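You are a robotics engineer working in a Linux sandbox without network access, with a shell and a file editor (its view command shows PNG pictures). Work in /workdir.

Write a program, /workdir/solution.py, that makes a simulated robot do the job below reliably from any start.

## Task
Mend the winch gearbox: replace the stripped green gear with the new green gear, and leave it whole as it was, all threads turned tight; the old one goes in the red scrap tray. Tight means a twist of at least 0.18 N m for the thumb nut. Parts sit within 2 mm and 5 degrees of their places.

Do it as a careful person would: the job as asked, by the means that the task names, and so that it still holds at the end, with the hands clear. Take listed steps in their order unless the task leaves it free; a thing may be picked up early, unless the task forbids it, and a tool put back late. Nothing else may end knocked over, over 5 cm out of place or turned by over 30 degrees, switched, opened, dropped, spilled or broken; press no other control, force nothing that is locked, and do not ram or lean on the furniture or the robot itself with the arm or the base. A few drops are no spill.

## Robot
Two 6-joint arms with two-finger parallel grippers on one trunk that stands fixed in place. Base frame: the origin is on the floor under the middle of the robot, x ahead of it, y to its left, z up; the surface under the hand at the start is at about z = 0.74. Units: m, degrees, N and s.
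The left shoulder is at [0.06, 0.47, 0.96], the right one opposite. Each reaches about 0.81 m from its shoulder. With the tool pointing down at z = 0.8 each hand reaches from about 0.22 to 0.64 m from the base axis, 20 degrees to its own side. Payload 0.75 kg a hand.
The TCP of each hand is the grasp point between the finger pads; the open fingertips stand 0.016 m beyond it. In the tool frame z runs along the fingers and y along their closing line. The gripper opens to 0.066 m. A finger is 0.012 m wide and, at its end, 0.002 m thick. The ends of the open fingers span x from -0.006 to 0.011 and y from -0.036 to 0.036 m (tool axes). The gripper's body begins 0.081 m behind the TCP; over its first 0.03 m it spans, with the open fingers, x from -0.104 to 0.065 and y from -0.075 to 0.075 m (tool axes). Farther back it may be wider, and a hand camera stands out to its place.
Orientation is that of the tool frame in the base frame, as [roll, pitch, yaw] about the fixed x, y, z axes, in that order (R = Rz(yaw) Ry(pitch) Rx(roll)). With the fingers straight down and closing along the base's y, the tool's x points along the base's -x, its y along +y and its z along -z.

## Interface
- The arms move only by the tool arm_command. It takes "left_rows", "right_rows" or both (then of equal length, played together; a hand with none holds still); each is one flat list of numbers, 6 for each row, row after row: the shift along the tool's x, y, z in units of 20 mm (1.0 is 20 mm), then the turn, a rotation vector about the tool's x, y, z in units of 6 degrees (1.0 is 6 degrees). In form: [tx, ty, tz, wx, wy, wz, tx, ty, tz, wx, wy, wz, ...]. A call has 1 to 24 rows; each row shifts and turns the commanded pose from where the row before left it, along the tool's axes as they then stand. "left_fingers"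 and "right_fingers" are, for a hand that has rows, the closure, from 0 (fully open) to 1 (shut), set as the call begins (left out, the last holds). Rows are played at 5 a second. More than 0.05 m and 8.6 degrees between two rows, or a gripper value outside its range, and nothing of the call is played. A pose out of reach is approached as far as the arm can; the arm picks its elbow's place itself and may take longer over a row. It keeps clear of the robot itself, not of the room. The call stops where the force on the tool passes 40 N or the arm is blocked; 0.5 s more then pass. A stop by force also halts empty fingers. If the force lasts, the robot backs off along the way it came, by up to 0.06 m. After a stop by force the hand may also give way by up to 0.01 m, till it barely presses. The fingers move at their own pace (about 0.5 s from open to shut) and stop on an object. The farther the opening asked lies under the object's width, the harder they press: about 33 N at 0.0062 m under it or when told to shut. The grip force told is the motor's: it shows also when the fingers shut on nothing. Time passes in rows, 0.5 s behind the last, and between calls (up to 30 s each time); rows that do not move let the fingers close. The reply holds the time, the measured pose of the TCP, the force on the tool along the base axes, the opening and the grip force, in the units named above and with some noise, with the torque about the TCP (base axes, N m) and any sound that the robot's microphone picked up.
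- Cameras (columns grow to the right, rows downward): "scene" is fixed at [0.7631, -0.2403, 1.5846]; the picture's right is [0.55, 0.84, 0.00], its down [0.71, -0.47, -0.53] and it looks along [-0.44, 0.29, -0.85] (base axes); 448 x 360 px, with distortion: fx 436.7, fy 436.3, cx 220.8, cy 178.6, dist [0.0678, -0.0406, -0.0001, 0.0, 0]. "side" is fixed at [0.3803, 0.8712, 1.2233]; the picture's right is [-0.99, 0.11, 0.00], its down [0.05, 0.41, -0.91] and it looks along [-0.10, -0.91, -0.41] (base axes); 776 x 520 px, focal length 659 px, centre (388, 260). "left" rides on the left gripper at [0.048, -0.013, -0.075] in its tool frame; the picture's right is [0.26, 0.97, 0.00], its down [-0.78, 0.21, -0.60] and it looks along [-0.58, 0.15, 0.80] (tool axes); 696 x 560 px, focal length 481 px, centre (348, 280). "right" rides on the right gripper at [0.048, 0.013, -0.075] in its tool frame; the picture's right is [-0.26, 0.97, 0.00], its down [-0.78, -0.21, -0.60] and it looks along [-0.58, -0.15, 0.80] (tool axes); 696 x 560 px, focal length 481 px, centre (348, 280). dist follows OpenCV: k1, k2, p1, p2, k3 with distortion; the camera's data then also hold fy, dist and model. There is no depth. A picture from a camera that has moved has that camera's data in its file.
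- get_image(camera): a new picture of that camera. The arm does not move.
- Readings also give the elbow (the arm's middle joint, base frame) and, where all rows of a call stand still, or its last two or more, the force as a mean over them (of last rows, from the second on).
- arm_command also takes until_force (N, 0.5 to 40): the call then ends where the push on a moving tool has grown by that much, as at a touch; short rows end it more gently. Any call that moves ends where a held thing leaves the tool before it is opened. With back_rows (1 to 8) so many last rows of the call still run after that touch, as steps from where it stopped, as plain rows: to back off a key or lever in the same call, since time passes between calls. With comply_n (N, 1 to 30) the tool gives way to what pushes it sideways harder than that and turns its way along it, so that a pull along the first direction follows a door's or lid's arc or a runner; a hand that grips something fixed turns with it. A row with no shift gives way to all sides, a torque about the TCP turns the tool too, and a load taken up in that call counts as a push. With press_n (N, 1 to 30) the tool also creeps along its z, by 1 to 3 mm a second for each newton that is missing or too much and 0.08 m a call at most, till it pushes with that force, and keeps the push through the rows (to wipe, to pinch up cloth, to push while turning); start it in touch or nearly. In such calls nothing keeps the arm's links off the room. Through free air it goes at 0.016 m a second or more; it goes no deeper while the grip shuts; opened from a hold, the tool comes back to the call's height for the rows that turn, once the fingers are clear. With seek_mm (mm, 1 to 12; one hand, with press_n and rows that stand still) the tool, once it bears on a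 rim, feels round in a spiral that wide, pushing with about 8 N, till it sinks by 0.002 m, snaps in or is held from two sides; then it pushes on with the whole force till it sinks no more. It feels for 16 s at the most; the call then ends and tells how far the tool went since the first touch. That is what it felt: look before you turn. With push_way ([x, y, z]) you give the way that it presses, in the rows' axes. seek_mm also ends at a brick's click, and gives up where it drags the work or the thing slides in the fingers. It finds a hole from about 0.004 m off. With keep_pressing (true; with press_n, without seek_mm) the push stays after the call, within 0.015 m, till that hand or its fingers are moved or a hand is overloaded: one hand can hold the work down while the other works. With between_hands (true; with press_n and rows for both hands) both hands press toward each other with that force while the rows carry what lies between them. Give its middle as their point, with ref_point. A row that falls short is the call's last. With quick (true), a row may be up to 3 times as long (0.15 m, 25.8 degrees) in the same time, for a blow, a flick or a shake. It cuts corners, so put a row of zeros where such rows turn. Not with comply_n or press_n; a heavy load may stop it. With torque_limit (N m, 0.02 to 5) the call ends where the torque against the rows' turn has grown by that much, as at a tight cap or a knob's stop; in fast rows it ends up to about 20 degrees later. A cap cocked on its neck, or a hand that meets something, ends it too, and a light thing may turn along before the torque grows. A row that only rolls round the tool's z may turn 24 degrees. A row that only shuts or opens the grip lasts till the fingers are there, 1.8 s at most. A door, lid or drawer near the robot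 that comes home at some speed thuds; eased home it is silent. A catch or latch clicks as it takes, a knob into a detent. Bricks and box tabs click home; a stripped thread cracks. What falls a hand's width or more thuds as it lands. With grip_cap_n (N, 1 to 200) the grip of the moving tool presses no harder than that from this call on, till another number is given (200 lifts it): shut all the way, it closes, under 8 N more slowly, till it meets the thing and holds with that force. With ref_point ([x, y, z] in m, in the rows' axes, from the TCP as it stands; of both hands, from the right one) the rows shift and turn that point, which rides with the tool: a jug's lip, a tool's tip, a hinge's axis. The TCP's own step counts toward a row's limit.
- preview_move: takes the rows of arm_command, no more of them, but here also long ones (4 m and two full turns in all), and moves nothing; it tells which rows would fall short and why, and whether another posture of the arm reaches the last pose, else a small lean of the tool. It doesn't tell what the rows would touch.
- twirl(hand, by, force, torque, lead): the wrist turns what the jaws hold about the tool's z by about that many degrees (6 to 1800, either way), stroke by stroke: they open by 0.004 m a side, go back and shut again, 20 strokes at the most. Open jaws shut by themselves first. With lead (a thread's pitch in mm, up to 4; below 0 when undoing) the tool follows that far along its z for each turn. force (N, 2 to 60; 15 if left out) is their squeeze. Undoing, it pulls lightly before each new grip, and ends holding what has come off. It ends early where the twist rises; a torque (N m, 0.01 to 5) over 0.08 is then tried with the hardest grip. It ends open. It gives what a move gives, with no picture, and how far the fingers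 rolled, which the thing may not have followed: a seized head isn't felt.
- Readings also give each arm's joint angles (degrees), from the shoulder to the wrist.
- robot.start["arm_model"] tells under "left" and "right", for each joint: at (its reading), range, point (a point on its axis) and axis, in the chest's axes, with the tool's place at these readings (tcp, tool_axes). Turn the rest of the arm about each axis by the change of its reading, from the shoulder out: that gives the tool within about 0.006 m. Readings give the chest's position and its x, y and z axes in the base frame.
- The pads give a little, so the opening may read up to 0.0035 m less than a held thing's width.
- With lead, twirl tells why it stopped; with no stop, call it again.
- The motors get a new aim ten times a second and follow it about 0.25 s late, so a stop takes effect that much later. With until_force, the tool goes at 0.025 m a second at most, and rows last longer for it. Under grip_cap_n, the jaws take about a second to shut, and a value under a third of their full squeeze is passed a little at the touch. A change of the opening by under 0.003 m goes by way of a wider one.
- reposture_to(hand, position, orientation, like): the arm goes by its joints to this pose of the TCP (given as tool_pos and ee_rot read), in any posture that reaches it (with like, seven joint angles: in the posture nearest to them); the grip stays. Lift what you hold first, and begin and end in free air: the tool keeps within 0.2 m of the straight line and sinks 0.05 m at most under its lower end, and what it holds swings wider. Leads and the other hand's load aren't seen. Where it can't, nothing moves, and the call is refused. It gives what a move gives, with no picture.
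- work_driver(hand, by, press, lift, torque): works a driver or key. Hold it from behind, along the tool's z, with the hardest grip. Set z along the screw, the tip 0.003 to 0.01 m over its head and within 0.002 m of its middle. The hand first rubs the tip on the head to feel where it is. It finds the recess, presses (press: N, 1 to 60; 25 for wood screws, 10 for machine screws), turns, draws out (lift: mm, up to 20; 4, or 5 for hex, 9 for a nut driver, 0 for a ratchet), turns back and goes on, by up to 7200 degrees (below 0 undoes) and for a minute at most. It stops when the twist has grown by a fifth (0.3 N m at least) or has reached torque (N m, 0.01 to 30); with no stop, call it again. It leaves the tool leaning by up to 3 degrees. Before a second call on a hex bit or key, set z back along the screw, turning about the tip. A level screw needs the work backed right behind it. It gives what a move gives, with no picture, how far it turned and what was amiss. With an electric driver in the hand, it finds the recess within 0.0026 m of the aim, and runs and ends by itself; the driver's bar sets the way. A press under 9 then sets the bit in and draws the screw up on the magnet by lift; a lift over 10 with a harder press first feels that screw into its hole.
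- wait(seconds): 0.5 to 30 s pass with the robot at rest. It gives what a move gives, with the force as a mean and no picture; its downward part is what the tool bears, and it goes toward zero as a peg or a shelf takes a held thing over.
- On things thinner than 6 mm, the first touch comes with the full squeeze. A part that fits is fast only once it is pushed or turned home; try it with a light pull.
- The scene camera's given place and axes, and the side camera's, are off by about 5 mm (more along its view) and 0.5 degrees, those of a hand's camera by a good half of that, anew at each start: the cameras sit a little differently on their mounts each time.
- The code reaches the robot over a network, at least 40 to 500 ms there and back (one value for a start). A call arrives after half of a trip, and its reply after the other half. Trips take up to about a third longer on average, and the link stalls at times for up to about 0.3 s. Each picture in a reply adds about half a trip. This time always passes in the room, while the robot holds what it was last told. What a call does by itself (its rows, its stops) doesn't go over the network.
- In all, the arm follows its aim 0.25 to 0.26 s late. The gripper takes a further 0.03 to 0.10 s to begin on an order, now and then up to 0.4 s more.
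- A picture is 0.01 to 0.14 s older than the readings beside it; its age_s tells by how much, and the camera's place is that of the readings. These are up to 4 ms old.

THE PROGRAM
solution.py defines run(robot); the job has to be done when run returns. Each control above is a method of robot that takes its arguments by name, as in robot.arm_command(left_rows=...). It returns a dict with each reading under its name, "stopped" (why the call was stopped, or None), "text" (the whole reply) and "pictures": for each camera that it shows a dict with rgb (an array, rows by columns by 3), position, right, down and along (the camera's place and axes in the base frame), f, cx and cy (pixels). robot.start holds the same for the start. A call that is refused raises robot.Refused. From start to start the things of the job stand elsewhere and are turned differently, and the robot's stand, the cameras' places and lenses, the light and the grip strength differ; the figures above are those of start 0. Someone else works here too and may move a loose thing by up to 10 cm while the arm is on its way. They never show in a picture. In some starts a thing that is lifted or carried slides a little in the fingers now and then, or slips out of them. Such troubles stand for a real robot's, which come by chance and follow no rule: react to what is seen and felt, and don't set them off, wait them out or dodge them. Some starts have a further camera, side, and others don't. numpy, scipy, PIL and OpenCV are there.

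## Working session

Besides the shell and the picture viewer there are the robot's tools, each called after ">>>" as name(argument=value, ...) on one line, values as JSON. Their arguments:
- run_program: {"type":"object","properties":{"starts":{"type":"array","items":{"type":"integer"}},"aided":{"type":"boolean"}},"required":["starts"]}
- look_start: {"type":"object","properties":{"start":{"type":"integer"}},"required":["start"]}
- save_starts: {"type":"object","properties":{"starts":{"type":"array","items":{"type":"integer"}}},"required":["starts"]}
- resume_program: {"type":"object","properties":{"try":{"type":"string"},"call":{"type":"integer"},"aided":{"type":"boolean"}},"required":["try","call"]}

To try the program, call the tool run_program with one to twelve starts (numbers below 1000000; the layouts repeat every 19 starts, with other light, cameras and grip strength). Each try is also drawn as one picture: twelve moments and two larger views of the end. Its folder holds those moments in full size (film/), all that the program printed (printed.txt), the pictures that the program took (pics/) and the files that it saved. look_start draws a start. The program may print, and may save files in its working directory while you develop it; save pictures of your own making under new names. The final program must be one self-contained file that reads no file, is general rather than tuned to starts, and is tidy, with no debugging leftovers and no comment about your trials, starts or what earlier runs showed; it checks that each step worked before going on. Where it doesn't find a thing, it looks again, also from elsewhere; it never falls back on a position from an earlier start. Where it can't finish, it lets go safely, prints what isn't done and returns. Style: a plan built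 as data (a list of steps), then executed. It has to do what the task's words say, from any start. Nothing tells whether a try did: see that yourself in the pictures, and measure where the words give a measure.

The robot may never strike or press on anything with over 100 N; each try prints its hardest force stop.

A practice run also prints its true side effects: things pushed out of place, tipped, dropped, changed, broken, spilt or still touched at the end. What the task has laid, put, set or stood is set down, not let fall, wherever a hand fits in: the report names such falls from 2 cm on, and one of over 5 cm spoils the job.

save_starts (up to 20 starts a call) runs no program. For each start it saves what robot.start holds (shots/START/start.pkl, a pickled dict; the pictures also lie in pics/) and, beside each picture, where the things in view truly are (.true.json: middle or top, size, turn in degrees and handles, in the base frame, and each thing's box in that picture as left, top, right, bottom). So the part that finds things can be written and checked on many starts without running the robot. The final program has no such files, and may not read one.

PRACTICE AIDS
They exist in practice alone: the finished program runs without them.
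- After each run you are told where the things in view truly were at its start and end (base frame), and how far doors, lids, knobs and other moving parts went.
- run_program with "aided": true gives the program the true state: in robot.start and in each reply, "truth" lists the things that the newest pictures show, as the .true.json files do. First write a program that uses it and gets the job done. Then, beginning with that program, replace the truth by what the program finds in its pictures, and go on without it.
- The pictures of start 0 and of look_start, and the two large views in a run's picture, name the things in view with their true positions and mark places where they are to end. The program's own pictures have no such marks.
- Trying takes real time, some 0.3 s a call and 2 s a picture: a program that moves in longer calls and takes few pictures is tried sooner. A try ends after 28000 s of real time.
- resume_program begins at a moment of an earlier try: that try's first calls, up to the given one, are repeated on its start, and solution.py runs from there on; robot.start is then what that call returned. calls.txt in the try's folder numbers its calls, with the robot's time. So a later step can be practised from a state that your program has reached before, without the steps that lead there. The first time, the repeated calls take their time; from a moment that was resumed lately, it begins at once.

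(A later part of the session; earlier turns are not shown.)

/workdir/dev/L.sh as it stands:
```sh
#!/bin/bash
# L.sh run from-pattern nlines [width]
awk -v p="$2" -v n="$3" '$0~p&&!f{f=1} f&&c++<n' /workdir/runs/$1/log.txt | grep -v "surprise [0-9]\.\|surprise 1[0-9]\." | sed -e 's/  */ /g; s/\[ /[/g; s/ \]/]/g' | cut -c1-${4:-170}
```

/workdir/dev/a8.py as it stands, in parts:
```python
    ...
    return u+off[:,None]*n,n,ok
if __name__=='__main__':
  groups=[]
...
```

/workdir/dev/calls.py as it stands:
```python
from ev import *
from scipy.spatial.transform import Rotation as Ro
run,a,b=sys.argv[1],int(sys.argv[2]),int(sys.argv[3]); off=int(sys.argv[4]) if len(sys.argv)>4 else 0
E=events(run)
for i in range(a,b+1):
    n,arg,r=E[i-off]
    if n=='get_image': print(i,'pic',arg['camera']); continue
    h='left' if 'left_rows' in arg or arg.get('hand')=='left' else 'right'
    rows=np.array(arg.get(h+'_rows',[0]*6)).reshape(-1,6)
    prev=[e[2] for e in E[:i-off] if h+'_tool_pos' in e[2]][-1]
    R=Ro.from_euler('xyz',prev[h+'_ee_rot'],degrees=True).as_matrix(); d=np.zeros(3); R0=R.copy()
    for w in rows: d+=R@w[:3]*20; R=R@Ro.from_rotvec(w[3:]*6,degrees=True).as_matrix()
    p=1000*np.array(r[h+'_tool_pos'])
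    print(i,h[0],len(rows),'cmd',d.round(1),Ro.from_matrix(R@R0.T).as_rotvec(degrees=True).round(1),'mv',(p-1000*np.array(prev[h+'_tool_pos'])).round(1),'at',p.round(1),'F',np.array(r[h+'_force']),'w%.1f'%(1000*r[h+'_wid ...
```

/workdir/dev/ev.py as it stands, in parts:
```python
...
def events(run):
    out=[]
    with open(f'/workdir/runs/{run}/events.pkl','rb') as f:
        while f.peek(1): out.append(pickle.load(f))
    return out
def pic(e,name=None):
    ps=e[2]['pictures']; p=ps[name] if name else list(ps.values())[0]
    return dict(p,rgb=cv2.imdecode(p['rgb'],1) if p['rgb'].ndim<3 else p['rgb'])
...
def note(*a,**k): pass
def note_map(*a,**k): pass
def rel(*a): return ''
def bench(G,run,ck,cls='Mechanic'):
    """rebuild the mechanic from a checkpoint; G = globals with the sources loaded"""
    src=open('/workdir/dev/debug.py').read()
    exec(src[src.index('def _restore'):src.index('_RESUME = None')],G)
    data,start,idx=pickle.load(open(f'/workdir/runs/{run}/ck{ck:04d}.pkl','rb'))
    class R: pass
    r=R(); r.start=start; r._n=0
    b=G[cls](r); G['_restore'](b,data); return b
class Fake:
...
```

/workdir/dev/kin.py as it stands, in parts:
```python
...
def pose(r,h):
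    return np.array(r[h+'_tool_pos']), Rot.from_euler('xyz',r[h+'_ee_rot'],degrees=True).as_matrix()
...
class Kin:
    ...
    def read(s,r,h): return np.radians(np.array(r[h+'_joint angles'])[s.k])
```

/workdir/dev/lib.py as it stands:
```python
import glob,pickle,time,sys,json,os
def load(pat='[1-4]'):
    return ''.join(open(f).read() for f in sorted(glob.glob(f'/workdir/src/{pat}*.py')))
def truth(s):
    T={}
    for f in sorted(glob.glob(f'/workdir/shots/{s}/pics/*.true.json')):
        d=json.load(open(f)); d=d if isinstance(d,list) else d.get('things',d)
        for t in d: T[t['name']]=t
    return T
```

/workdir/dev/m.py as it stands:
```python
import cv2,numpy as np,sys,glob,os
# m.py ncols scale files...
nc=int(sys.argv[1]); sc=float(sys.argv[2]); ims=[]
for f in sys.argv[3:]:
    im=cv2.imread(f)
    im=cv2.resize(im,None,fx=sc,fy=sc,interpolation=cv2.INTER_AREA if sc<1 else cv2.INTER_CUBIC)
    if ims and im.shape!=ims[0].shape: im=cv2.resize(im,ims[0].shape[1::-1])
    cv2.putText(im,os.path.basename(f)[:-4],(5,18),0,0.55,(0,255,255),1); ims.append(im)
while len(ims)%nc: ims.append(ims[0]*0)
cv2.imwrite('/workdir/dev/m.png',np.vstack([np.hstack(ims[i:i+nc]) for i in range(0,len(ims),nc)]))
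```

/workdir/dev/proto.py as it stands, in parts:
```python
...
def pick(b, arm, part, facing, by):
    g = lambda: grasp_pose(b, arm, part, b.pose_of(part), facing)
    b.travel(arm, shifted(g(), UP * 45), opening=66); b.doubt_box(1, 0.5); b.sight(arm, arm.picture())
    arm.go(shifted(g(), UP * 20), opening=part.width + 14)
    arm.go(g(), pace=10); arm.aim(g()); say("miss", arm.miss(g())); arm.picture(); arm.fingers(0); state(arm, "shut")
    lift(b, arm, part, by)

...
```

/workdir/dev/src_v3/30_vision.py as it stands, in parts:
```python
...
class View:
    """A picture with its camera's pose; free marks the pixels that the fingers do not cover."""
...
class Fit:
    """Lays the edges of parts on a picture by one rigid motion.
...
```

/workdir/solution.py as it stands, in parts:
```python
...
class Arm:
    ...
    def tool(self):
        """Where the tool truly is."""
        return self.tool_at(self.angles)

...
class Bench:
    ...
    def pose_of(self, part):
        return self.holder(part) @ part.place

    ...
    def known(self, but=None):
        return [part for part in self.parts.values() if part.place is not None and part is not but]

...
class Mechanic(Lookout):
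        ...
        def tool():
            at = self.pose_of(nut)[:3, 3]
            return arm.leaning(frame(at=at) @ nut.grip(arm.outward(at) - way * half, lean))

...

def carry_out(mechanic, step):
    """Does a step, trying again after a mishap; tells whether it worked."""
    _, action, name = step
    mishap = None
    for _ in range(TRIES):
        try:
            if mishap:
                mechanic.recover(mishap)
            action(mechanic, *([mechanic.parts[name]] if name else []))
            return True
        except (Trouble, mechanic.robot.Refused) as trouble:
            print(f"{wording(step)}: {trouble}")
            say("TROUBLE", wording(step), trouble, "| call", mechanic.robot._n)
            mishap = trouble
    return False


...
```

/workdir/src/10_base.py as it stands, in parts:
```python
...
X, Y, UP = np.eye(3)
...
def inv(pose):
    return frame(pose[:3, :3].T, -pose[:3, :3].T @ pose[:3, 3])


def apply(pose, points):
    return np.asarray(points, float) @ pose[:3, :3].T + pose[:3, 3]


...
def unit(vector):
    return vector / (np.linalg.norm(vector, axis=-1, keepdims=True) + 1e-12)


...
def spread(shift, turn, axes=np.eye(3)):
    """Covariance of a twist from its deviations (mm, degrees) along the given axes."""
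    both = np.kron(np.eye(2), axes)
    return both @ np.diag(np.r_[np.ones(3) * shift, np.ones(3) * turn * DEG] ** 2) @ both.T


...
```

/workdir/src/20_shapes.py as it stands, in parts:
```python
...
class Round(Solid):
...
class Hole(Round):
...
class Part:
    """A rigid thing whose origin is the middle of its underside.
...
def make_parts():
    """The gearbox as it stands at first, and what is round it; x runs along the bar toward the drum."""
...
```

```bash
cd /workdir && ls runs/026_start9 | grep -v -E "^n[0-9]|^ck"; mkdir -p dev/sol; cp solution.py dev/sol/026.py; grep -h -B1 "mounted True" runs/026_*/log.txt | grep -v "^--" | paste - - | sed -E 's/n[0-9]+_measure_//; s/call [0-9]+ //; s/ n [0-9]+ \[.*mounted True//; s/  */ /g' | sort | cut -c1-120
```

```text
calls.txt
events.pkl
film
film.png
log.txt
pics
printed.txt
solution.py
bridge_bar score 0.56 rel [-0.36 0. 1.99] tilt [ 0.96 -0.89] yaw 0.1
bridge_bar score 0.69 rel [-0.01 0.4 0.76] tilt [ 0.28 -1.04] yaw -0.0
bridge_bar score 0.72 rel [-0.32 0.58 0.25] tilt [-0.06 -1.35] yaw 0.1
bridge_bar score 0.73 rel [0.09 0.1 1.28] tilt [-0.52 -1.26] yaw 0.0
bridge_bar score 0.78 rel [-0.48 -0.13 0.35] tilt [-0.42 -0.73] yaw -0.2
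drum-end_nut score 0.44 rel [-0.21 0.31 1.79] tilt [-0.18 -0.16] yaw -0.0
drum-end_nut score 0.46 rel [-0.3 -0.23 0.93] tilt [-0.6 -0.12] yaw 0.0
drum-end_nut score 0.48 rel [-0.34 -0.2 1.18] tilt [-0.63 -0.13] yaw -0.0
drum_gear score 0.52 rel [ 0.34 -0.12 0.34] tilt [-0.93 -0.02] yaw 0.1
drum_gear score 0.54 rel [0.68 0.02 0.06] tilt [-0.61 -0.08] yaw 0.7
drum_gear score 0.59 rel [-0.44 0.31 -1.27] tilt [-0.51 -0.23] yaw 0.5
drum_gear score 0.60 rel [ 0.21 0.3 -0.41] tilt [-0.43 0.23] yaw 0.7
drum_gear score 0.61 rel [ 0.41 0.29 -0.73] tilt [-0.42 0.42] yaw 0.5
motor-end_nut score 0.38 rel [ 0.69 -0.28 0.52] tilt [-0.22 0.1 ] yaw 0.0
motor-end_nut score 0.44 rel [ 0.4 -0.18 1.07] tilt [-0.37 -0.15] yaw -0.0
motor-end_nut score 0.51 rel [0.51 0.05 1.28] tilt [-0.18 -0.52] yaw -0.0
new_gear score 0.49 rel [ 0.01 0.06 -0.24] tilt [-0.03 -0.51] yaw 59.5
new_gear score 0.52 rel [ 0.17 0.29 -0.73] tilt [-0.49 -0.06] yaw 121.3
new_gear score 0.53 rel [0.27 0.06 0.1 ] tilt [-0.06 0.3 ] yaw 91.6
new_gear score 0.54 rel [-0.13 0.29 -0.72] tilt [-0.37 -0.41] yaw 60.1
new_gear score 0.55 rel [ 0.03 0.16 -0.51] tilt [-0.13 -0.12] yaw 91.7
new_gear score 0.56 rel [-0.24 0.05 -0.67] tilt [-0.15 -0.01] yaw 45.0
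```

```bash
cd /workdir && dev/L.sh 026_start4 "step 8 " 42 150
```

```text
CHECKPOINT 352 step 8 fit the drum gear clock 656 cpu 39
n143_measure_drum_gear call 354 score 0.56 n 286 [-1.53 0.38 -0.46] [0.03 1.13 0.31]
n144_measure_drum_gear call 354 score 0.56 n 286 [-0. -0. -0.] [0.01 -0.01 0.14]
choice drum gear right cost 0.3
relay inf None
take drum gear right lean 0 roll -2 [434.26 -665.25 739.63] tilt 2
n145_measure_drum_gear call 356 score 0.54 n 293 [1.43 -0.27 -0.32] [-0.07 -1.11 0.05]
 shut 27.0 F [-0.9 0.2 5.4]
n146_measure_drum_gear call 361 score 0.58 n 185 [-0.31 0.26 1.57] [-0.79 -0.17 0.13]
 in hand [0.22 -0.34 27.95] [0.4 0.69 -57.29] open 27.0 rel [519.61 35.53 -18.4] tilt [0.14 0.6] yaw -66.9
n147_sight_right call 364 score 0.57 n 299 [-0.18 -0.14 0.18] [0.11 -0.15 0.12]
n148_measure_drum_gear call 364 score 0.56 n 186 [-0.3 -0.04 0.75] [0.43 0.15 0.21]
 in hand [0.45 -0.1 27.2] [0.54 0.25 -57.29] open 27.0 rel [0.02 -1.57 57.88] tilt [0.2 0.23] yaw 0.5
n149_sight_right call 366 score 0.58 n 254 [0.16 0.04 0.26] [0.13 -0.12 0.01]
n150_measure_drum_gear call 366 score 0.60 n 185 [0.19 0.04 -0.66] [-0.19 0.32 0.]
 in hand [0.35 -0.17 27.85] [0.17 0.21 -57.3] open 27.0 rel [-0.94 -0.26 32.19] tilt [-0.19 0.55] yaw -0.0
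 aimed True rel [0.65 -0.42 33.91] tilt [-0.51 0.56] yaw 0.0
 touched rel [0.23 1.02 29.85] tilt [-0.33 0.18] yaw 0.0 F [0.6 0.7 3.8]
 sought rel [1.46 -0.22 0.02] tilt [1.02 -0.42] yaw 1.6 F [-7.4 -1.3 9.1]
n151_sight_right call 370 score 0.52 n 220 [0.43 1.42 -0.05] [-0.06 -0.02 0.06]
n152_measure_drum_gear call 370 score 0.61 n 180 [0.03 0.03 0.06] [0.12 -0.02 0.14]
 in hand [0.29 -0.15 27.8] [0.26 0.13 -57.3] open 27.0 rel [-0.04 0.07 -0.01] tilt [1.14 -0.42] yaw 1.8
 pressed rel [-0.16 0.13 -0.03] tilt [1.09 -0.45] yaw 1.7 F [-6.4 -1.8 7.2]
n153_sight_right call 372 score 0.52 n 220 [0.03 -0.06 0.06] [-0.04 -0.02 -0.04]
n154_measure_drum_gear call 372 score 0.61 n 181 [-0.02 -0.01 0.01] [-0.04 0.12 0.08]
 in hand [0.33 -0.13 27.79] [0.14 0.08 -57.3] open 27.0 rel [-0.07 0.16 0.] tilt [1.04 -0.34] yaw 1.7
n155_sight_right call 376 score 0.45 n 318 [0.32 -0.53 -0.13] [0.02 -0.22 0.29]
n156_measure_drum_gear call 376 score 0.14 n 274 [2.91 0.38 5.26] [-0.27 2.42 -0.03]
 mounted False rel [-0.07 0.16 0.] tilt [1.04 -0.34] yaw 1.7
TROUBLE fit the drum gear the drum gear is not down on its seat | call 376
n157_measure_drum_gear call 380 score 0.53 n 274 [0.87 -3.24 26.78] [11.09 8.45 0.65]
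n158_measure_drum_gear call 380 score 0.54 n 274 [-0.16 -0.05 0.17] [0.37 0.2 0.09]
n159_measure_drum_gear call 380 score 0.21 n 62 [-5.65 -8.29 -8.35] [2.58 -0.4 -1.32]
n160_measure_drum_gear call 380 score 0.19 n 61 [0.06 -0.25 -0.06] [0.26 0.04 -0.16]
n161_measure_drum_gear call 383 score 0.26 n 244 [7.07 -15.41 0.84] [-7.16 31.4 -0.91]
n162_measure_drum_gear call 383 score 0.26 n 248 [0.06 -0.15 -0.04] [-0.32 0.72 -0.22]
n163_measure_drum_gear call 390 score 0.15 n 129 [4.66 -6.61 6.46] [-2.36 2.81 0.2]
```

```bash
cd /workdir && grep -h -E "scrap_tray|find tray" runs/026_start{0,4,7,9,12}/log.txt | sed 's/  */ /g' | cut -c1-100 | head -24; echo; grep -E "scrap_tray|find tray|TROUBLE" runs/026_start15/log.txt | sed 's/  */ /g' | cut -c1-110 | head -12;  grep -E "scrap_tray|find tray|TROUBLE" runs/026_start15/log.txt | sed 's/  */ /g' | cut -c1-110 | tail -28
```

```text
find tray [np.float64(0.7293609604239464)]
n024_measure_scrap_tray call 38 score 0.22 n 352 [-9.44 -2.37 -7.19] [ 2.65 0.24 -4.58]
n025_measure_scrap_tray call 38 score 0.39 n 382 [-4.69 -0.98 2.18] [-0.6 1.41 -7.07]
find tray [np.float64(0.792274534702301)]
n080_measure_scrap_tray call 206 score 0.38 n 394 [-2.48 -0.28 0.45] [-0.86 0.27 0.28]
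n081_measure_scrap_tray call 206 score 0.37 n 394 [ 0.03 -0. -0.12] [-0.08 -0.17 0.08]
n086_measure_scrap_tray call 218 score 0.38 n 177 [-2.39 0.74 2.85] [-1.17 -0.02 -0.99]
find tray [np.float64(0.7392006739974022)]
n088_measure_scrap_tray call 226 score 0.38 n 389 [1.17 0.81 0.16] [ 0.29 -0.02 -0.25]
n089_measure_scrap_tray call 226 score 0.38 n 389 [-0.03 -0.02 0.05] [-0.02 0.02 -0.01]
find tray [np.float64(0.61127995577408)]
n024_measure_scrap_tray call 39 score 0.43 n 404 [-30.31 -4.84 -1.05] [ 0.22 -0.39 0.41]
n025_measure_scrap_tray call 39 score 0.43 n 404 [-0.03 -0. 0.03] [0.01 0.01 0. ]
find tray [np.float64(0.595880092587322)]
n099_measure_scrap_tray call 287 score 0.40 n 404 [-0.03 0.44 0.58] [-0.38 0.89 -0.27]
n100_measure_scrap_tray call 287 score 0.40 n 402 [ 0.02 0.01 -0.02] [-0.13 0.03 0.01]
n105_measure_scrap_tray call 298 score 0.46 n 129 [-0.48 0.7 0.53] [-1.04 -0.53 -0.01]
find tray [np.float64(0.5136885306565091)]
n107_measure_scrap_tray call 306 score 0.43 n 404 [2.13 0.45 0.44] [ 0.9 -0.49 0.4 ]
n108_measure_scrap_tray call 306 score 0.43 n 404 [-0.01 -0. 0. ] [ 0.02 -0.01 0.01]
find tray [np.float64(0.7990317717194557)]
n024_measure_scrap_tray call 39 score 0.34 n 344 [-7.87 -3.36 4.48] [ 0.41 1.87 -3.03]
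n025_measure_scrap_tray call 39 score 0.35 n 344 [-0.19 -0.05 0.32] [ 0.27 0.21 -0.02]
find tray [np.float64(0.8593827113509178)]

find tray [np.float64(0.4442080210428685)]
n026_measure_scrap_tray call 44 score 0.23 n 392 [19.18 6.83 12.34] [-0.75 0.25 1.13]
n027_measure_scrap_tray call 44 score 0.24 n 392 [-0.12 1.01 -0.54] [2.28 0.97 2.44]
find tray [np.float64(0.4413889453280717)]
n028_measure_scrap_tray call 47 score 0.24 n 394 [18.43 8.28 13.91] [-0.46 0.62 1.4 ]
n029_measure_scrap_tray call 47 score 0.24 n 394 [ 0.25 -0.09 -0.19] [0.2 0.02 0.22]
find tray []
find tray []
find tray []
find tray [np.float64(0.33647097647190094)]
n030_measure_scrap_tray call 59 score 0.11 n 385 [16.56 16.98 4.75] [-0.01 2.21 0.91]
n031_measure_scrap_tray call 59 score 0.11 n 382 [0.13 0.04 0.13] [1.24 0.54 0.26]
find tray []
TROUBLE look the bench over the scrap tray is not to be seen | call 138
find tray [np.float64(0.43591850795201026)]
n086_measure_scrap_tray call 178 score 0.21 n 392 [21.98 16.45 8.86] [-3.86 0.37 3.63]
n087_measure_scrap_tray call 178 score 0.23 n 392 [-0.54 0.02 -0.47] [-0.84 -0.4 1.87]
find tray [np.float64(0.4507638920331374)]
n088_measure_scrap_tray call 181 score 0.22 n 392 [32.95 6.77 3.87] [-1.57 0.68 1.83]
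n089_measure_scrap_tray call 181 score 0.22 n 392 [ 0.71 0.01 -0.67] [0.41 0.02 0.54]
find tray []
find tray [np.float64(0.2541598230600357)]
n090_measure_scrap_tray call 187 score 0.36 n 123 [ 1.54 -3.97 -5.18] [-3.48 -1.09 2.87]
n091_measure_scrap_tray call 187 score 0.41 n 121 [ 0.62 -1.24 0.63] [-0.55 -0.83 1.65]
TROUBLE take off the bridge bar the right hand was stopped | call 382
find tray [np.float64(0.44025344331748784)]
n163_measure_scrap_tray call 421 score 0.40 n 404 [ 2.44 3.9 -0.42] [ 2.63 -1.66 0.92]
n164_measure_scrap_tray call 421 score 0.40 n 404 [ 0.29 0.03 -0.66] [ 0.48 -0.19 0.28]
n169_measure_scrap_tray call 432 score 0.47 n 118 [-3.72 -2.52 7.47] [0.45 4.14 0.85]
find tray [np.float64(0.41481414277586737)]
n171_measure_scrap_tray call 440 score 0.42 n 406 [ 1.2 1.13 -0.74] [ 0.58 -0.41 0.52]
n172_measure_scrap_tray call 440 score 0.48 n 406 [ 0.84 -2.22 -0.64] [1.49 0.15 0.83]
TROUBLE screw on the motor-end nut the motor-end nut is no longer where it was | call 532
TROUBLE screw on the motor-end nut the motor-end nut is no longer where it was | call 544
TROUBLE screw on the motor-end nut the motor-end nut is no longer where it was | call 592
TROUBLE screw on the motor-end nut the left hand was stopped | call 597
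TROUBLE screw on the motor-end nut the left hand cannot reach [631. 209. 770.] | call 607
TROUBLE screw on the motor-end nut the motor-end nut is no longer where it was | call 618
TROUBLE screw on the motor-end nut the motor-end nut is no longer where it was | call 628
TROUBLE screw on the motor-end nut the motor-end nut is no longer where it was | call 637
```

```bash
cd /workdir && python3 dev/m.py 3 0.6 runs/026_start15/n027_*.jpg runs/026_start15/n091_*.jpg runs/026_start15/n172_*.jpg runs/026_start0/n025_*.jpg runs/026_start0/n089_*.jpg runs/026_start7/n025_*.jpg
```

```text
(no output)
```

View /workdir/dev/m.png

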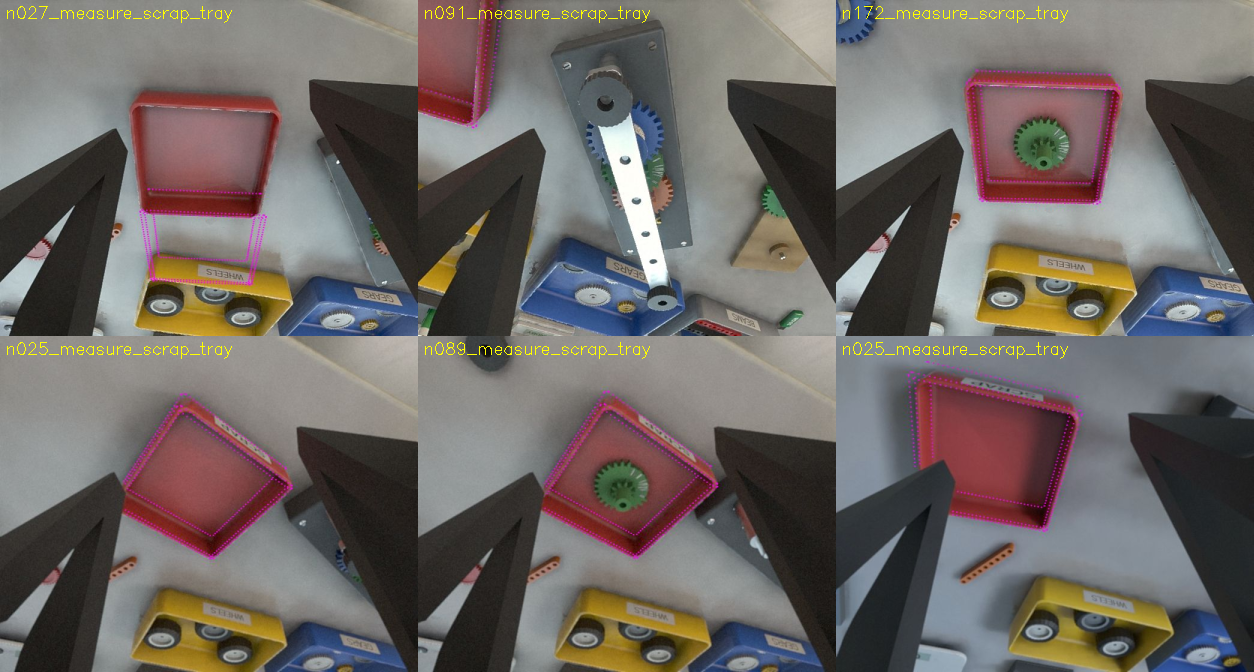

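```bash
cd /workdir && cat > dev/replay.py <<'E'
"""replay.py run : replays a run with its own solution.py and dumps every measure() call"""
from ev import *
run=sys.argv[1]; os.makedirs('/tmp/rp/'+run,exist_ok=True); os.chdir('/tmp/rp/'+run)
G={'__name__':'sol'}; exec(open(f'/workdir/runs/{run}/solution.py').read(),G)
G['note']=lambda *a,**k:None; G['note_map']=lambda *a:None; G['_save']=lambda:None; G['checkpoint']=lambda *a:None
f=Fake(run); out=[]; orig=G['Bench'].measure
def measure(self,view,part,guess,shift,turn):
    res=orig(self,view,part,guess,shift,turn)
    out.append(dict(call=f._n,name=part.name,pose=view.pose.copy(),free=cv2.imencode('.png',view.free)[1],guess=guess,found=res[0],score=res[1],box=self.box,
        state='hand' if part.hand else 'mounted' if part.mounted else 'loose',tool=[a.tool() for a in self.arms],shift=shift,
        others={o.name:self.pose_of(o) for o in self.known(part) if o.seat is not None},phases={n:[s.phase for s in p.solids if s.teeth] for n,p in self.parts.items()}))
    return res
G['Bench'].measure=measure
f.Refused=Fake.Refused
b=G['Mechanic'](f)
try:
    for step in G['PLAN']:
        if not G['carry_out'](b,step): break
except Exception as e: print('ended',repr(e))
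print(run,f._n,len(f.E),len(out))
pickle.dump(out,open(f'/tmp/rp/{run}.pkl','wb'))
E
cd dev; (for s in 0 4 7; do python3 replay.py 026_start$s | tail -1; done) & (for s in 9 12 15; do python3 replay.py 026_start$s | tail -1; done); wait
```

```text
026_start0 457 458 109
026_start9 442 443 112
026_start12 344 346 103
026_start4 568 570 192
026_start7 447 448 192
026_start15 637 640 162
```

```bash
cd /workdir && dev/L.sh 026_start15 "step 10 " 14 150; grep -B14 "TROUBLE take off" runs/026_start15/log.txt | grep -v surprise | sed 's/  */ /g' | cut -c1-220; grep -h "set down" runs/026_start15/log.txt | sed 's/  */ /g';  grep "truth" runs/026_start15/log.txt | tail -4 | cut -c1-250
```

```text
CHECKPOINT 517 step 10 screw on the motor-end nut clock 1184 cpu 57
n241_measure_motor-end_nut call 520 score 0.61 n 91 [0.94 1.04 -2.76] [-0.82 -2.2 0.15]
n242_measure_motor-end_nut call 520 score 0.60 n 91 [0.04 -0.01 -0.09] [-0.15 -0.06 0.]
take motor-end nut left lean 26 roll 1 [372.76 278.23 735.23] tilt 2
n243_measure_motor-end_nut call 523 score 0.59 n 91 [0.47 -0.22 3.45] [1.4 1.76 -0.01]
 not there [-67.34 43.04 -60.14] F [3.6 -4. -6.5]
n244_measure_motor-end_nut call 532 score 0.00 n 0 [-0. 0. 0.] [0. 0. 0.]
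TROUBLE screw on the motor-end nut the motor-end nut is no longer where it was | call 532
n245_measure_motor-end_nut call 538 score 0.00 n 0 [-0. -0. 0.] [0. -0. -0.]
n246_measure_motor-end_nut call 538 score 0.00 n 0 [-0. 0. 0.] [0. -0. -0.]
n247_measure_motor-end_nut call 538 score 0.21 n 75 [-18.67 18.62 5.14] [-7.37 -1.3 -0.12]
n248_measure_motor-end_nut call 538 score 0.21 n 75 [-0.05 0.01 -0.03] [-0.43 -0.08 -0.]
n249_measure_motor-end_nut call 538 score 0.27 n 27 [13.78 1.79 -7.41] [-0.73 -0.2 -0.06]
n250_measure_motor-end_nut call 538 score 0.27 n 27 [0.1 0.13 -0.26] [-0.11 -0.08 0.]
 truth gearbox 402 -69 786 y-134 t0; green g 352 88 769 y-83 t10; blue dr 365 -108 804 y-134 t0; bridge 402 -68 822 y-134 t0; thumb n 370 273 747 y63 t0; thumb n 341 -569 747 y2 t0; strippe 391 -83 800 y-134 t0
CHECKPOINT 367 step 4 take off the bridge bar clock 855 cpu 36
choice bridge bar right cost 0.1
relay inf None
take bridge bar right lean 0 roll -3 [405.78 -62.7 818. ] tilt 0
n152_sight_right call 370 score 0.59 n 491 [0.64 0.25 0.63] [ 0.47 0.07 -0.18]
 shut 19.1 F [2.1 2.8 5.6]
n153_box_rise_right call 375 score 0.58 n 183 [ 0.13 -0.04 -2.11] [ 0.44 -0.31 -0.25]
n154_measure_bridge_bar call 377 score 0.76 n 181 [ 0.41 0.16 -0.5 ] [-0.74 -0.45 -0.16]
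 in hand [-0.19 -0.11 17.21] [ -0.12 0.58 -57.29] open 19.1 rel [-0.33 -0.39 31.33] tilt [-0.37 -0.81] yaw -0.0
n155_measure_bridge_bar call 380 score 0.69 n 181 [ 0.61 0.5 -0.51] [-0.11 -0.07 -0.05]
 in hand [-0.98 -0.2 17.72] [ -0.15 0.71 -57.29] open 19.1 rel [416.87 363.92 -37.74] tilt [-0.18 0.17] yaw -2.4
 call 382 arm_command {} -> stopped in row 7 (right hand): the force on the tool passed its limit at 41 N (the readings are from after the stop); the commanded pose is now the measured one ['clock: 894.6', 'stops so far:
TROUBLE take off the bridge bar the right hand was stopped | call 382
 set down drum-end nut [ 356. -568. 740.] height 2.2 F [-10.1 3.9 30.8]
 set down motor-end nut [372. 280. 740.] height -1.3 F [-8.5 4.3 13. ]
 set down bridge bar [ 388. -616. 740.] height 6.7 F [-8.9 6.4 37.4]
 set down drum gear [ 340. -440. 740.] height 2.6 F [-9.9 -0.7 33.2]
 set down stripped gear [ 406.95 -266.3 744. ] height 3.5 F [-6.6 -3.6 21.6]
    truth gearbox 402 -68 786 y-134 t0; green g 352 88 769 y-83 t10; blue dr 328 -444 752 y179 t0; bridge  377 -620 744 y-136 t0; thumb n 370 273 747 y63 t0; thumb n 341 -569 747 y2 t0; strippe 402 -273 761 y-154 t0; red scr 395 -274 755 y103 t0
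    truth gearbox 402 -68 786 y-134 t0; green g 390 -82 800 y-93 t0; blue dr 328 -444 752 y179 t0; bridge  377 -620 744 y-136 t0; thumb n 370 273 747 y63 t0; thumb n 341 -569 747 y2 t0; strippe 402 -273 761 y-154 t0; red scr 395 -274 755 y103 t0
    truth gearbox 402 -68 786 y-134 t0; green g 390 -81 800 y-96 t0; blue dr 365 -108 804 y-134 t0; bridge  377 -620 744 y-136 t0; thumb n 370 273 747 y63 t0; thumb n 341 -569 747 y2 t0; strippe 402 -273 761 y-154 t0; red scr 395 -274 755 y103 t0
    truth gearbox 402 -68 786 y-134 t0; green g 390 -81 800 y-96 t0; blue dr 365 -108 804 y-134 t0; bridge  402 -68 822 y-134 t0; thumb n 370 273 747 y63 t0; thumb n 341 -569 747 y2 t0; strippe 402 -273 761 y-154 t0; red scr 395 -274 755 y103 t0
```

```bash
cd /workdir && J=1 python3 dev/calls.py 026_start15 520 532 | cut -c1-210; grep -h "set down" runs/026_*/log.txt | sed -E 's/  */ /g; s/\[ /[/g' | awk '{n=NF; f=$n; gsub(/[^0-9.-]/,"",f); if(f==""){f=$(n-1)}; for(i=1;i<=n;i++) if($i=="height") h=$(i+1); printf "%s %s %s%s:%.0f  ", $3,$5,$6,"",h+(f-5)/1.8}'
```

```text
520 pic left
521 l 24 cmd [  81.3  -23.4 -107.3] [-14.6 -26.8   1.4] mv [  82.1  -26.9 -105.5] at [358.4 273.  803.8] F [-5.4  3.4  2.7] w52.9 J [  36.4   11.7  141.2 -123.7    6.4  129.7] t1199.6  
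522 l 7 cmd [ -0.6   1.1 -16.9] [-0.2  5.1 -1.6] mv [ -1.1   0.1 -17.5] at [357.3 273.1 786.3] F [-5.7  3.3  2.5] w52.9 J [  33.9   15.   138.9 -133.6    0.9  137.3] t1202.0  
523 pic left
524 l 10 cmd [  2.3  -1.2 -13.9] [ 1.1  1.4 -0.1] mv [  2.7  -0.5 -14.4] at [360.  272.6 771.9] F [-6.2  3.   4.1] w42.8 J [  33.8   18.3  137.3 -134.1    1.   137.6] t1205.8  
525 l 4 cmd [ 50.1 -26.5  31.2] [-2.6 -8.3 -2.4] mv [ 48.9 -26.5  29.9] at [408.9 246.1 801.8] F [-5.5  3.   3.5] w42.8 J [  33.3   18.3  130.4 -136.7    1.9  136.7] t1207.8  
526 l 5 cmd [-8.8 -1.   1.8] [ 0.7  1.7 -2.5] mv [-7.9 -3.  -3.3] at [401.  243.1 798.5] F [ 5.8 -5.6 -6.1] w42.8 J [  33.5   18.3  130.4 -139.8   -0.3  137.9] t1209.8  
527 l 4 cmd [-6.3  0.4 -3.2] [0.3 1.8 0.2] mv [-4.3  1.1 -2.2] at [396.7 244.2 796.3] F [ 5.8 -3.  -2.9] w42.8 J [  33.2   18.3  130.5 -137.1   -2.   135.5] t1211.6  
528 l 5 cmd [44.2 18.4 29.6] [ 4.2 -4.6 11.6] mv [ 32.4 -11.4  22.6] at [429.1 232.8 818.9] F [-0.9 -2.2 -7.3] w42.8 J [  32.3   18.2  125.4 -161.    -2.9  161.4] t1213.2  
529 l 11 cmd [-125.4 -115.    85.6] [-57.4   3.2 -35.8] mv [-0.6 -2.4  1.3] at [428.5 230.4 820.2] F [ 3.6 -4.  -6.5] w42.8 J [  32.6   18.   125.4 -162.2   -3.   161.9] t1214.5  
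530 l 24 cmd [-123.7  -51.8   43.1] [-17.8  21.7 -23.4] mv [-125.4  -51.6   44.2] at [303.1 178.8 864.4] F [ 0.4  0.2 -6.8] w52.9 J [  32.3    9.7  130.6 -113.3  -39.3  110.2] t1220.7  
531 l 19 cmd [-68.4  64.1 -47.2] [ 8.2 10.5 -6.9] mv [-60.5  60.  -37.7] at [242.6 238.8 826.7] F [ 0.9 -0.3  4.3] w52.9 J [  28.3    9.8  139.3 -123.6  -44.7  110. ] t1225.4  
532 pic left
drum-end [372. -296.:9  motor-end [372. 168.:1  bridge [452. 472.:7  drum [420. -472.:7  stripped [439.68 -163.27:2  drum-end [340. -552.:14  motor-end [388. -632.:3  bridge [292. -312.:16  drum [340. -696.:6  stripped [399.54 -378.29:11  drum-end [356. -568.:17  motor-end [372. 280.:3  bridge [388. -616.:25  drum [340. -440.:18  stripped [406.95 -266.3:13  drum-end [388. -568.:12  motor-end [372. 72.:1  bridge [356. -168.:10  drum [436. -664.:6  stripped [461.92 -353.83:11  new [372. 8.:3  drum-end [420. -88.:4  motor-end [356. 392.:13  bridge [372. 456.:12  drum [356. -504.:7  stripped [369.75 -290.75:7  drum-end [340. -552.:13  motor-end [388. -632.:13  bridge [372. -520.:10  drum [340. -696.:9  stripped [418.64 -367.3:10  new [404. 24.:1  
```

```bash
cd /workdir && for s in 0 4; do grep -B7 -A1 "TROUBLE.*\(get round\|not show\)" runs/026_start$s/log.txt | grep -v surprise | sed 's/  */ /g' | cut -c1-170; done; grep -h "not there" runs/026_*/log.txt
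```

```text
 rise 0.00 seen +0.21 miss [0.4 0.01 0.78]
 shut 26.7 F [-6.6 -8.4 0.7]
 turned 310 rise 1.08 T [ 0.05 0.3 -0.05] roll T 0.05 F [1.4 2. 7. ]
n031_sight_right call 54 score 0.46 n 224 [-4.47 7.19 -0.52] [-0.07 -0.08 -2.53]
n032_measure_drum-end_nut call 54 score 0.40 n 32 [-0.03 0.02 -0.07] [-0.05 -0.03 0. ]
 rise 1.08 seen -0.07 miss [ 23.15 -24.42 4.47]
TROUBLE unscrew the drum-end nut the fingers do not get round the drum-end nut | call 59
n033_sight_right call 63 score 0.49 n 265 [-1.89 9.24 -0.02] [ 0.3 -0.07 -1.99]
--
 touched rel [ 0.31 0.21 38.47] tilt [-0.08 -0.24] yaw 60.1 F [ 1.8 -2.6 3. ]
 call 248 arm_command {'press_n': 5, 'push_way': [0.08011537948321897, 0.04666449734820622, 0.995692698906395], 'ref_point': [0.00429148224809083, -1.0244075897389848e-05
 sought rel [0.88 0.42 5.66] tilt [-0.27 -0.34] yaw 59.9 F [-0.9 1.5 2.1]
n111_sight_left call 249 score 0.53 n 255 [0.4 0.11 0.08] [-0.1 0.03 -0.11]
n112_measure_new_gear call 249 score 0.25 n 207 [ 0.07 -0.06 1.02] [-1.53 -1.87 0.01]
n113_measure_new_gear call 249 score 0.26 n 207 [-1.48 2.29 3.83] [ 0.78 -1.22 0.41]
TROUBLE fit the new gear the new gear does not show in the fingers | call 249
n114_sight_left call 254 score 0.49 n 234 [-0.2 0.05 -0.51] [-0.02 0.24 0.19]
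 rise 1.22 seen +0.75 miss [-0.43 -1.71 2.63]
 shut 26.6 F [ 21.7 -17.1 -0.3]
 turned 120 rise 1.63 T [-0.2 -0.04 -0.15] roll T 0.04 F [-6.8 11. 0. ]
n056_sight_left call 132 score 0.51 n 639 [-0.18 -0.04 0.28] [ 0.16 -0.23 -0.02]
n057_measure_motor-end_nut call 132 score 0.45 n 91 [ 0.21 -0.07 0.79] [0.1 0.05 0. ]
 rise 1.63 seen +0.79 miss [-0.76 -1.09 5.26]
TROUBLE unscrew the motor-end nut the fingers do not get round the motor-end nut | call 137
n058_sight_left call 141 score 0.52 n 794 [-0.89 0.04 0.42] [-0.42 -0.05 0.13]
      not there [-67.34  43.04 -60.14] F [ 3.6 -4.  -6.5]
```

```bash
cd /workdir && J=1 python3 dev/calls.py 026_start0 49 59 | cut -c1-200;  J=1 python3 dev/calls.py 026_start4 127 137 | cut -c1-200; python3 dev/m.py 3 0.6 runs/026_start0/n031_*.jpg runs/026_start0/n112_*.jpg runs/026_start4/n056_*.jpg
```

```text
49 pic right
50 r 1 cmd [0. 0. 0.] [0. 0. 0.] mv [ 0.3 -0.6 -1.5] at [397.7 -44.6 843.8] F [-6.6 -8.4  0.7] w26.7 J [ 52.1  44.7  62.4  -1.5  72.1 157.7] t96.4  
51 r 14 cmd [0. 0. 0.] [  1.4  -0.2 -50. ] mv [-0.8  0.8  0.6] at [396.9 -43.8 844.4] F [1.4 2.  7. ] w26.7 J [  52.2   44.7   62.3   -1.5   72.2 -151.2] t100.0  
52 r 1 cmd [0. 0. 0.] [0. 0. 0.] mv [ 0.2  0.3 -0.1] at [397.1 -43.5 844.3] F [4.9 6.7 0.8] w40.8 J [  52.2   44.6   62.3   -1.5   72.  -151.3] t101.5  
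53 r 14 cmd [0. 0. 0.] [-1.5  0.1 50.9] mv [-17.6  16.5  -1.3] at [379.5 -27.  843. ] F [-1.   7.7  0.9] w40.8 J [ 54.5  44.9  62.1  -0.8  71.4 154.8] t105.2  
54 pic right
55 r 3 cmd [ 7.2 -5.1 18.3] [ 1.3 -0.8 -1.9] mv [ 2.5 -8.1  3.4] at [382.  -35.1 846.4] F [ 2.9 15.  -6.7] w40.5 J [ 53.7  43.6  63.9  -0.6  71.1 156.9] t107.2  
56 r 3 cmd [  3.   -2.2 -13.3] [-1.2  0.5 -0.5] mv [ 2.7 -0.5  0.5] at [384.7 -35.6 846.9] F [-9.1 -3.6 -0.4] w40.5 J [ 53.5  44.   63.   -0.7  71.7 157.3] t108.5  
57 r 3 cmd [ 4.9 -0.3 16.9] [ 1.1 -1.2 -0.5] mv [ 1.8 -1.1  1.3] at [386.5 -36.7 848.2] F [ 1.9 12.1 -4.9] w40.5 J [ 53.4  44.   62.7  -1.2  72.1 157.6] t109.8  
58 r 3 cmd [ 0.3 -5.2 -3.8] [-0.7  0.3 -0.3] mv [ 4.  -2.3  1.3] at [390.5 -39.  849.5] F [ 8.3 20.4 -3.8] w40.8 J [ 53.   43.8  62.8  -1.3  71.9 157.7] t111.1  
59 r 3 cmd [ -0.   -5.2 -17.6] [-1.6  1.  -0.3] mv [ 20.6 -21.9  -3.7] at [411.1 -60.9 845.8] F [-2.7 -2.8  2.6] w40.8 J [ 50.1  44.1  63.   -2.2  72.6 158.7] t112.5  
127 l 2 cmd [-2.3  1.9 -1.4] [ 0.5  0.4 -0.7] mv [-1.6  1.2  0.1] at [494.7  12.9 863.7] F [ 17.5 -13.3  -3.5] w41.4 J [ 37.4  57.8  39.3  31.2  72.4 -73.7] t233.9  
128 l 1 cmd [0. 0. 0.] [0. 0. 0.] mv [0.2 0.2 0. ] at [494.9  13.1 863.7] F [ 21.7 -17.1  -0.3] w26.6 J [ 37.4  57.6  39.7  31.3  72.1 -73.6] t234.9  
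129 l 23 cmd [-15.9  -1.8 -35.8] [  9.7  10.9 119.5] mv [-11.   -3.2 -16.5] at [483.9   9.9 847.2] F [-6.8 11.   0. ] w26.6 J [ 53.3  59.5  35.9 -19.6  75.   72.1] t240.1  
130 l 1 cmd [0. 0. 0.] [0. 0. 0.] mv [-1.8  2.4 -3.2] at [482.1  12.3 844. ] F [-12.7  17.4  -0.5] w41.8 J [ 53.3  59.9  35.6 -19.6  75.8  72.7] t241.0  
131 l 23 cmd [15.4  3.4 13.9] [  -8.1  -10.3 -119.6] mv [12.9  1.9 14.1] at [495.   14.2 858.1] F [-15.2  10.9   1.1] w41.8 J [ 37.4  57.8  40.2  31.   71.6 -74.2] t246.2  
132 pic left
133 l 3 cmd [ 1.2 -2.  23.2] [-1.3 -1.1  0.6] mv [ 0.3 -1.5  5.7] at [495.3  12.7 863.8] F [ 21.8 -14.9  -2.9] w41.8 J [ 37.4  57.6  39.7  31.4  72.  -73.8] t247.8  
134 l 2 cmd [-1.3  0.8 -1.5] [ 0.2  0.3 -0.4] mv [-1.8  1.4 -1. ] at [493.5  14.1 862.8] F [10.6 -7.5 -5.4] w41.8 J [ 37.4  57.1  40.9  31.4  71.6 -74.2] t248.8  
135 l 3 cmd [ -4.3  -0.1 -18.4] [ 2.   2.2 -0.3] mv [-0.1 -0.1 -0.2] at [493.4  14.  862.6] F [-16.8  13.1   0.1] w41.8 J [ 37.5  59.   36.9  30.6  74.7 -72.4] t249.9  
136 l 2 cmd [ 1.1 -1.5  0.6] [-0.5 -0.4  0. ] mv [ 1.5 -1.6  0.8] at [494.9  12.4 863.4] F [-14.9  10.9   1. ] w41.8 J [ 37.5  59.3  36.3  30.6  74.6 -72.4] t250.9  
137 l 3 cmd [-2.2  1.5 -0.5] [ 0.5  0.7 -0. ] mv [-1.8  0.5 -3.5] at [493.1  12.9 859.9] F [ 6.2 -5.   1.3] w41.8 J [ 37.6  59.4  36.7  30.6  74.7 -72.2] t252.1  
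```

View /workdir/dev/m.png

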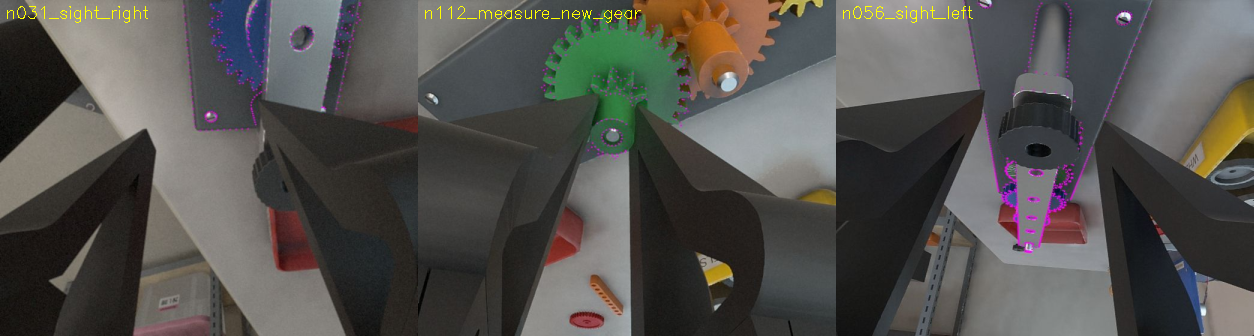

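```bash
cd /workdir/dev && cat > r2.py <<'E'
from ev import *
exec(load('[1-5]'))
def dumps(runs,pick):
    for run in runs:
        E=events(run)
        for d in pickle.load(open(f'/tmp/rp/{run}.pkl','rb')):
            if pick(d):
                v=View(pic(E[d['call']])); v.pose=d['pose']; v.free=cv2.imdecode(d['free'],0); d['run']=run
                yield v,d
def fit1(v,d,part,parts,guess,shift,turn,search=True):
    pose=inv(v.pose)@guess
    others=[(parts[n],inv(v.pose)@p) for n,p in d['others'].items()]
    f=Fit(v,[(part,pose)],others,apply(pose,UP*part.height/2),spread(shift,turn,pose[:3,:3])).run(search,teeth=False)
    return v.pose@f.motion@pose,f
RUNS=[f'026_start{s}' for s in (0,4,7,9,12,15)]
if __name__=='__main__':
    parts=make_parts()
    D=list(dumps(RUNS,lambda d:'nut' in d['name'] and d['state']=='mounted' and d['shift']==(0.4,0.4,1.5) and d['score']>0.35))[::3]
    print(len(D))
    for r,lo,hi,hr in [(13.5,.3,12.1,4.2),(13.65,.3,12.1,4.2),(13.8,.3,12.1,4.2),(13.65,.3,12.6,4.2),(13.65,0,12.0,4.0),(13.65,0,12.0,4.4),(13.65,0.8,12.0,4.2),(13.5,.3,13,4.2)]:
        nut=Part('n',[Round((0,0),r,lo,hi),Hole((0,0),hr,0,hi)]); R=[]
        for v,d in D:
            p,f=fit1(v,d,nut,parts,d['guess'],2,0.5,False)
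            e=(p-d['guess'])[:3,3]; fw=unit((d['guess'][:3,3]-v.pose[:3,3])*(1,1,0))
            R.append([e@fw,e@np.cross(UP,fw),e[2],f.score,(inv(d['box'])@p)[0,3]>0, e@d['box'][:3,0]])
        R=np.array(R); print(r,lo,hi,hr,'drum',R[R[:,4]>0].mean(0)[[0,1,2,3,5]],'motor',R[R[:,4]==0].mean(0)[[0,1,2,3,5]],'sd',R.std(0)[:3])
E
python3 r2.py
```

```text
47
13.5 0.3 12.1 4.2 drum [-0.79 -0.31  1.23  0.45 -0.8 ] motor [-0.23  0.05  1.17  0.49  0.22] sd [0.5  0.37 0.63]
13.65 0.3 12.1 4.2 drum [-0.34 -0.31  0.41  0.44 -0.48] motor [0.22 0.06 0.58 0.48 0.44] sd [0.49 0.36 0.62]
13.8 0.3 12.1 4.2 drum [ 0.11 -0.32 -0.39  0.43 -0.18] motor [ 0.76  0.06 -0.06  0.47  0.74] sd [0.57 0.37 0.62]
13.65 0.3 12.6 4.2 drum [-0.33 -0.31 -0.08  0.44 -0.49] motor [0.18 0.06 0.13 0.47 0.42] sd [0.47 0.37 0.61]
13.65 0 12.0 4.0 drum [-0.42 -0.31  0.48  0.4  -0.54] motor [0.09 0.07 0.66 0.43 0.38] sd [0.5  0.38 0.6 ]
13.65 0 12.0 4.4 drum [-0.15 -0.35  0.37  0.48 -0.38] motor [0.5  0.03 0.48 0.49 0.56] sd [0.51 0.37 0.64]
13.65 0.8 12.0 4.2 drum [-0.28 -0.3   0.44  0.44 -0.44] motor [0.26 0.05 0.67 0.48 0.47] sd [0.51 0.36 0.65]
13.5 0.3 13 4.2 drum [-0.83 -0.31  0.39  0.46 -0.83] motor [-0.32  0.04  0.36  0.49  0.16] sd [0.5  0.37 0.63]
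```

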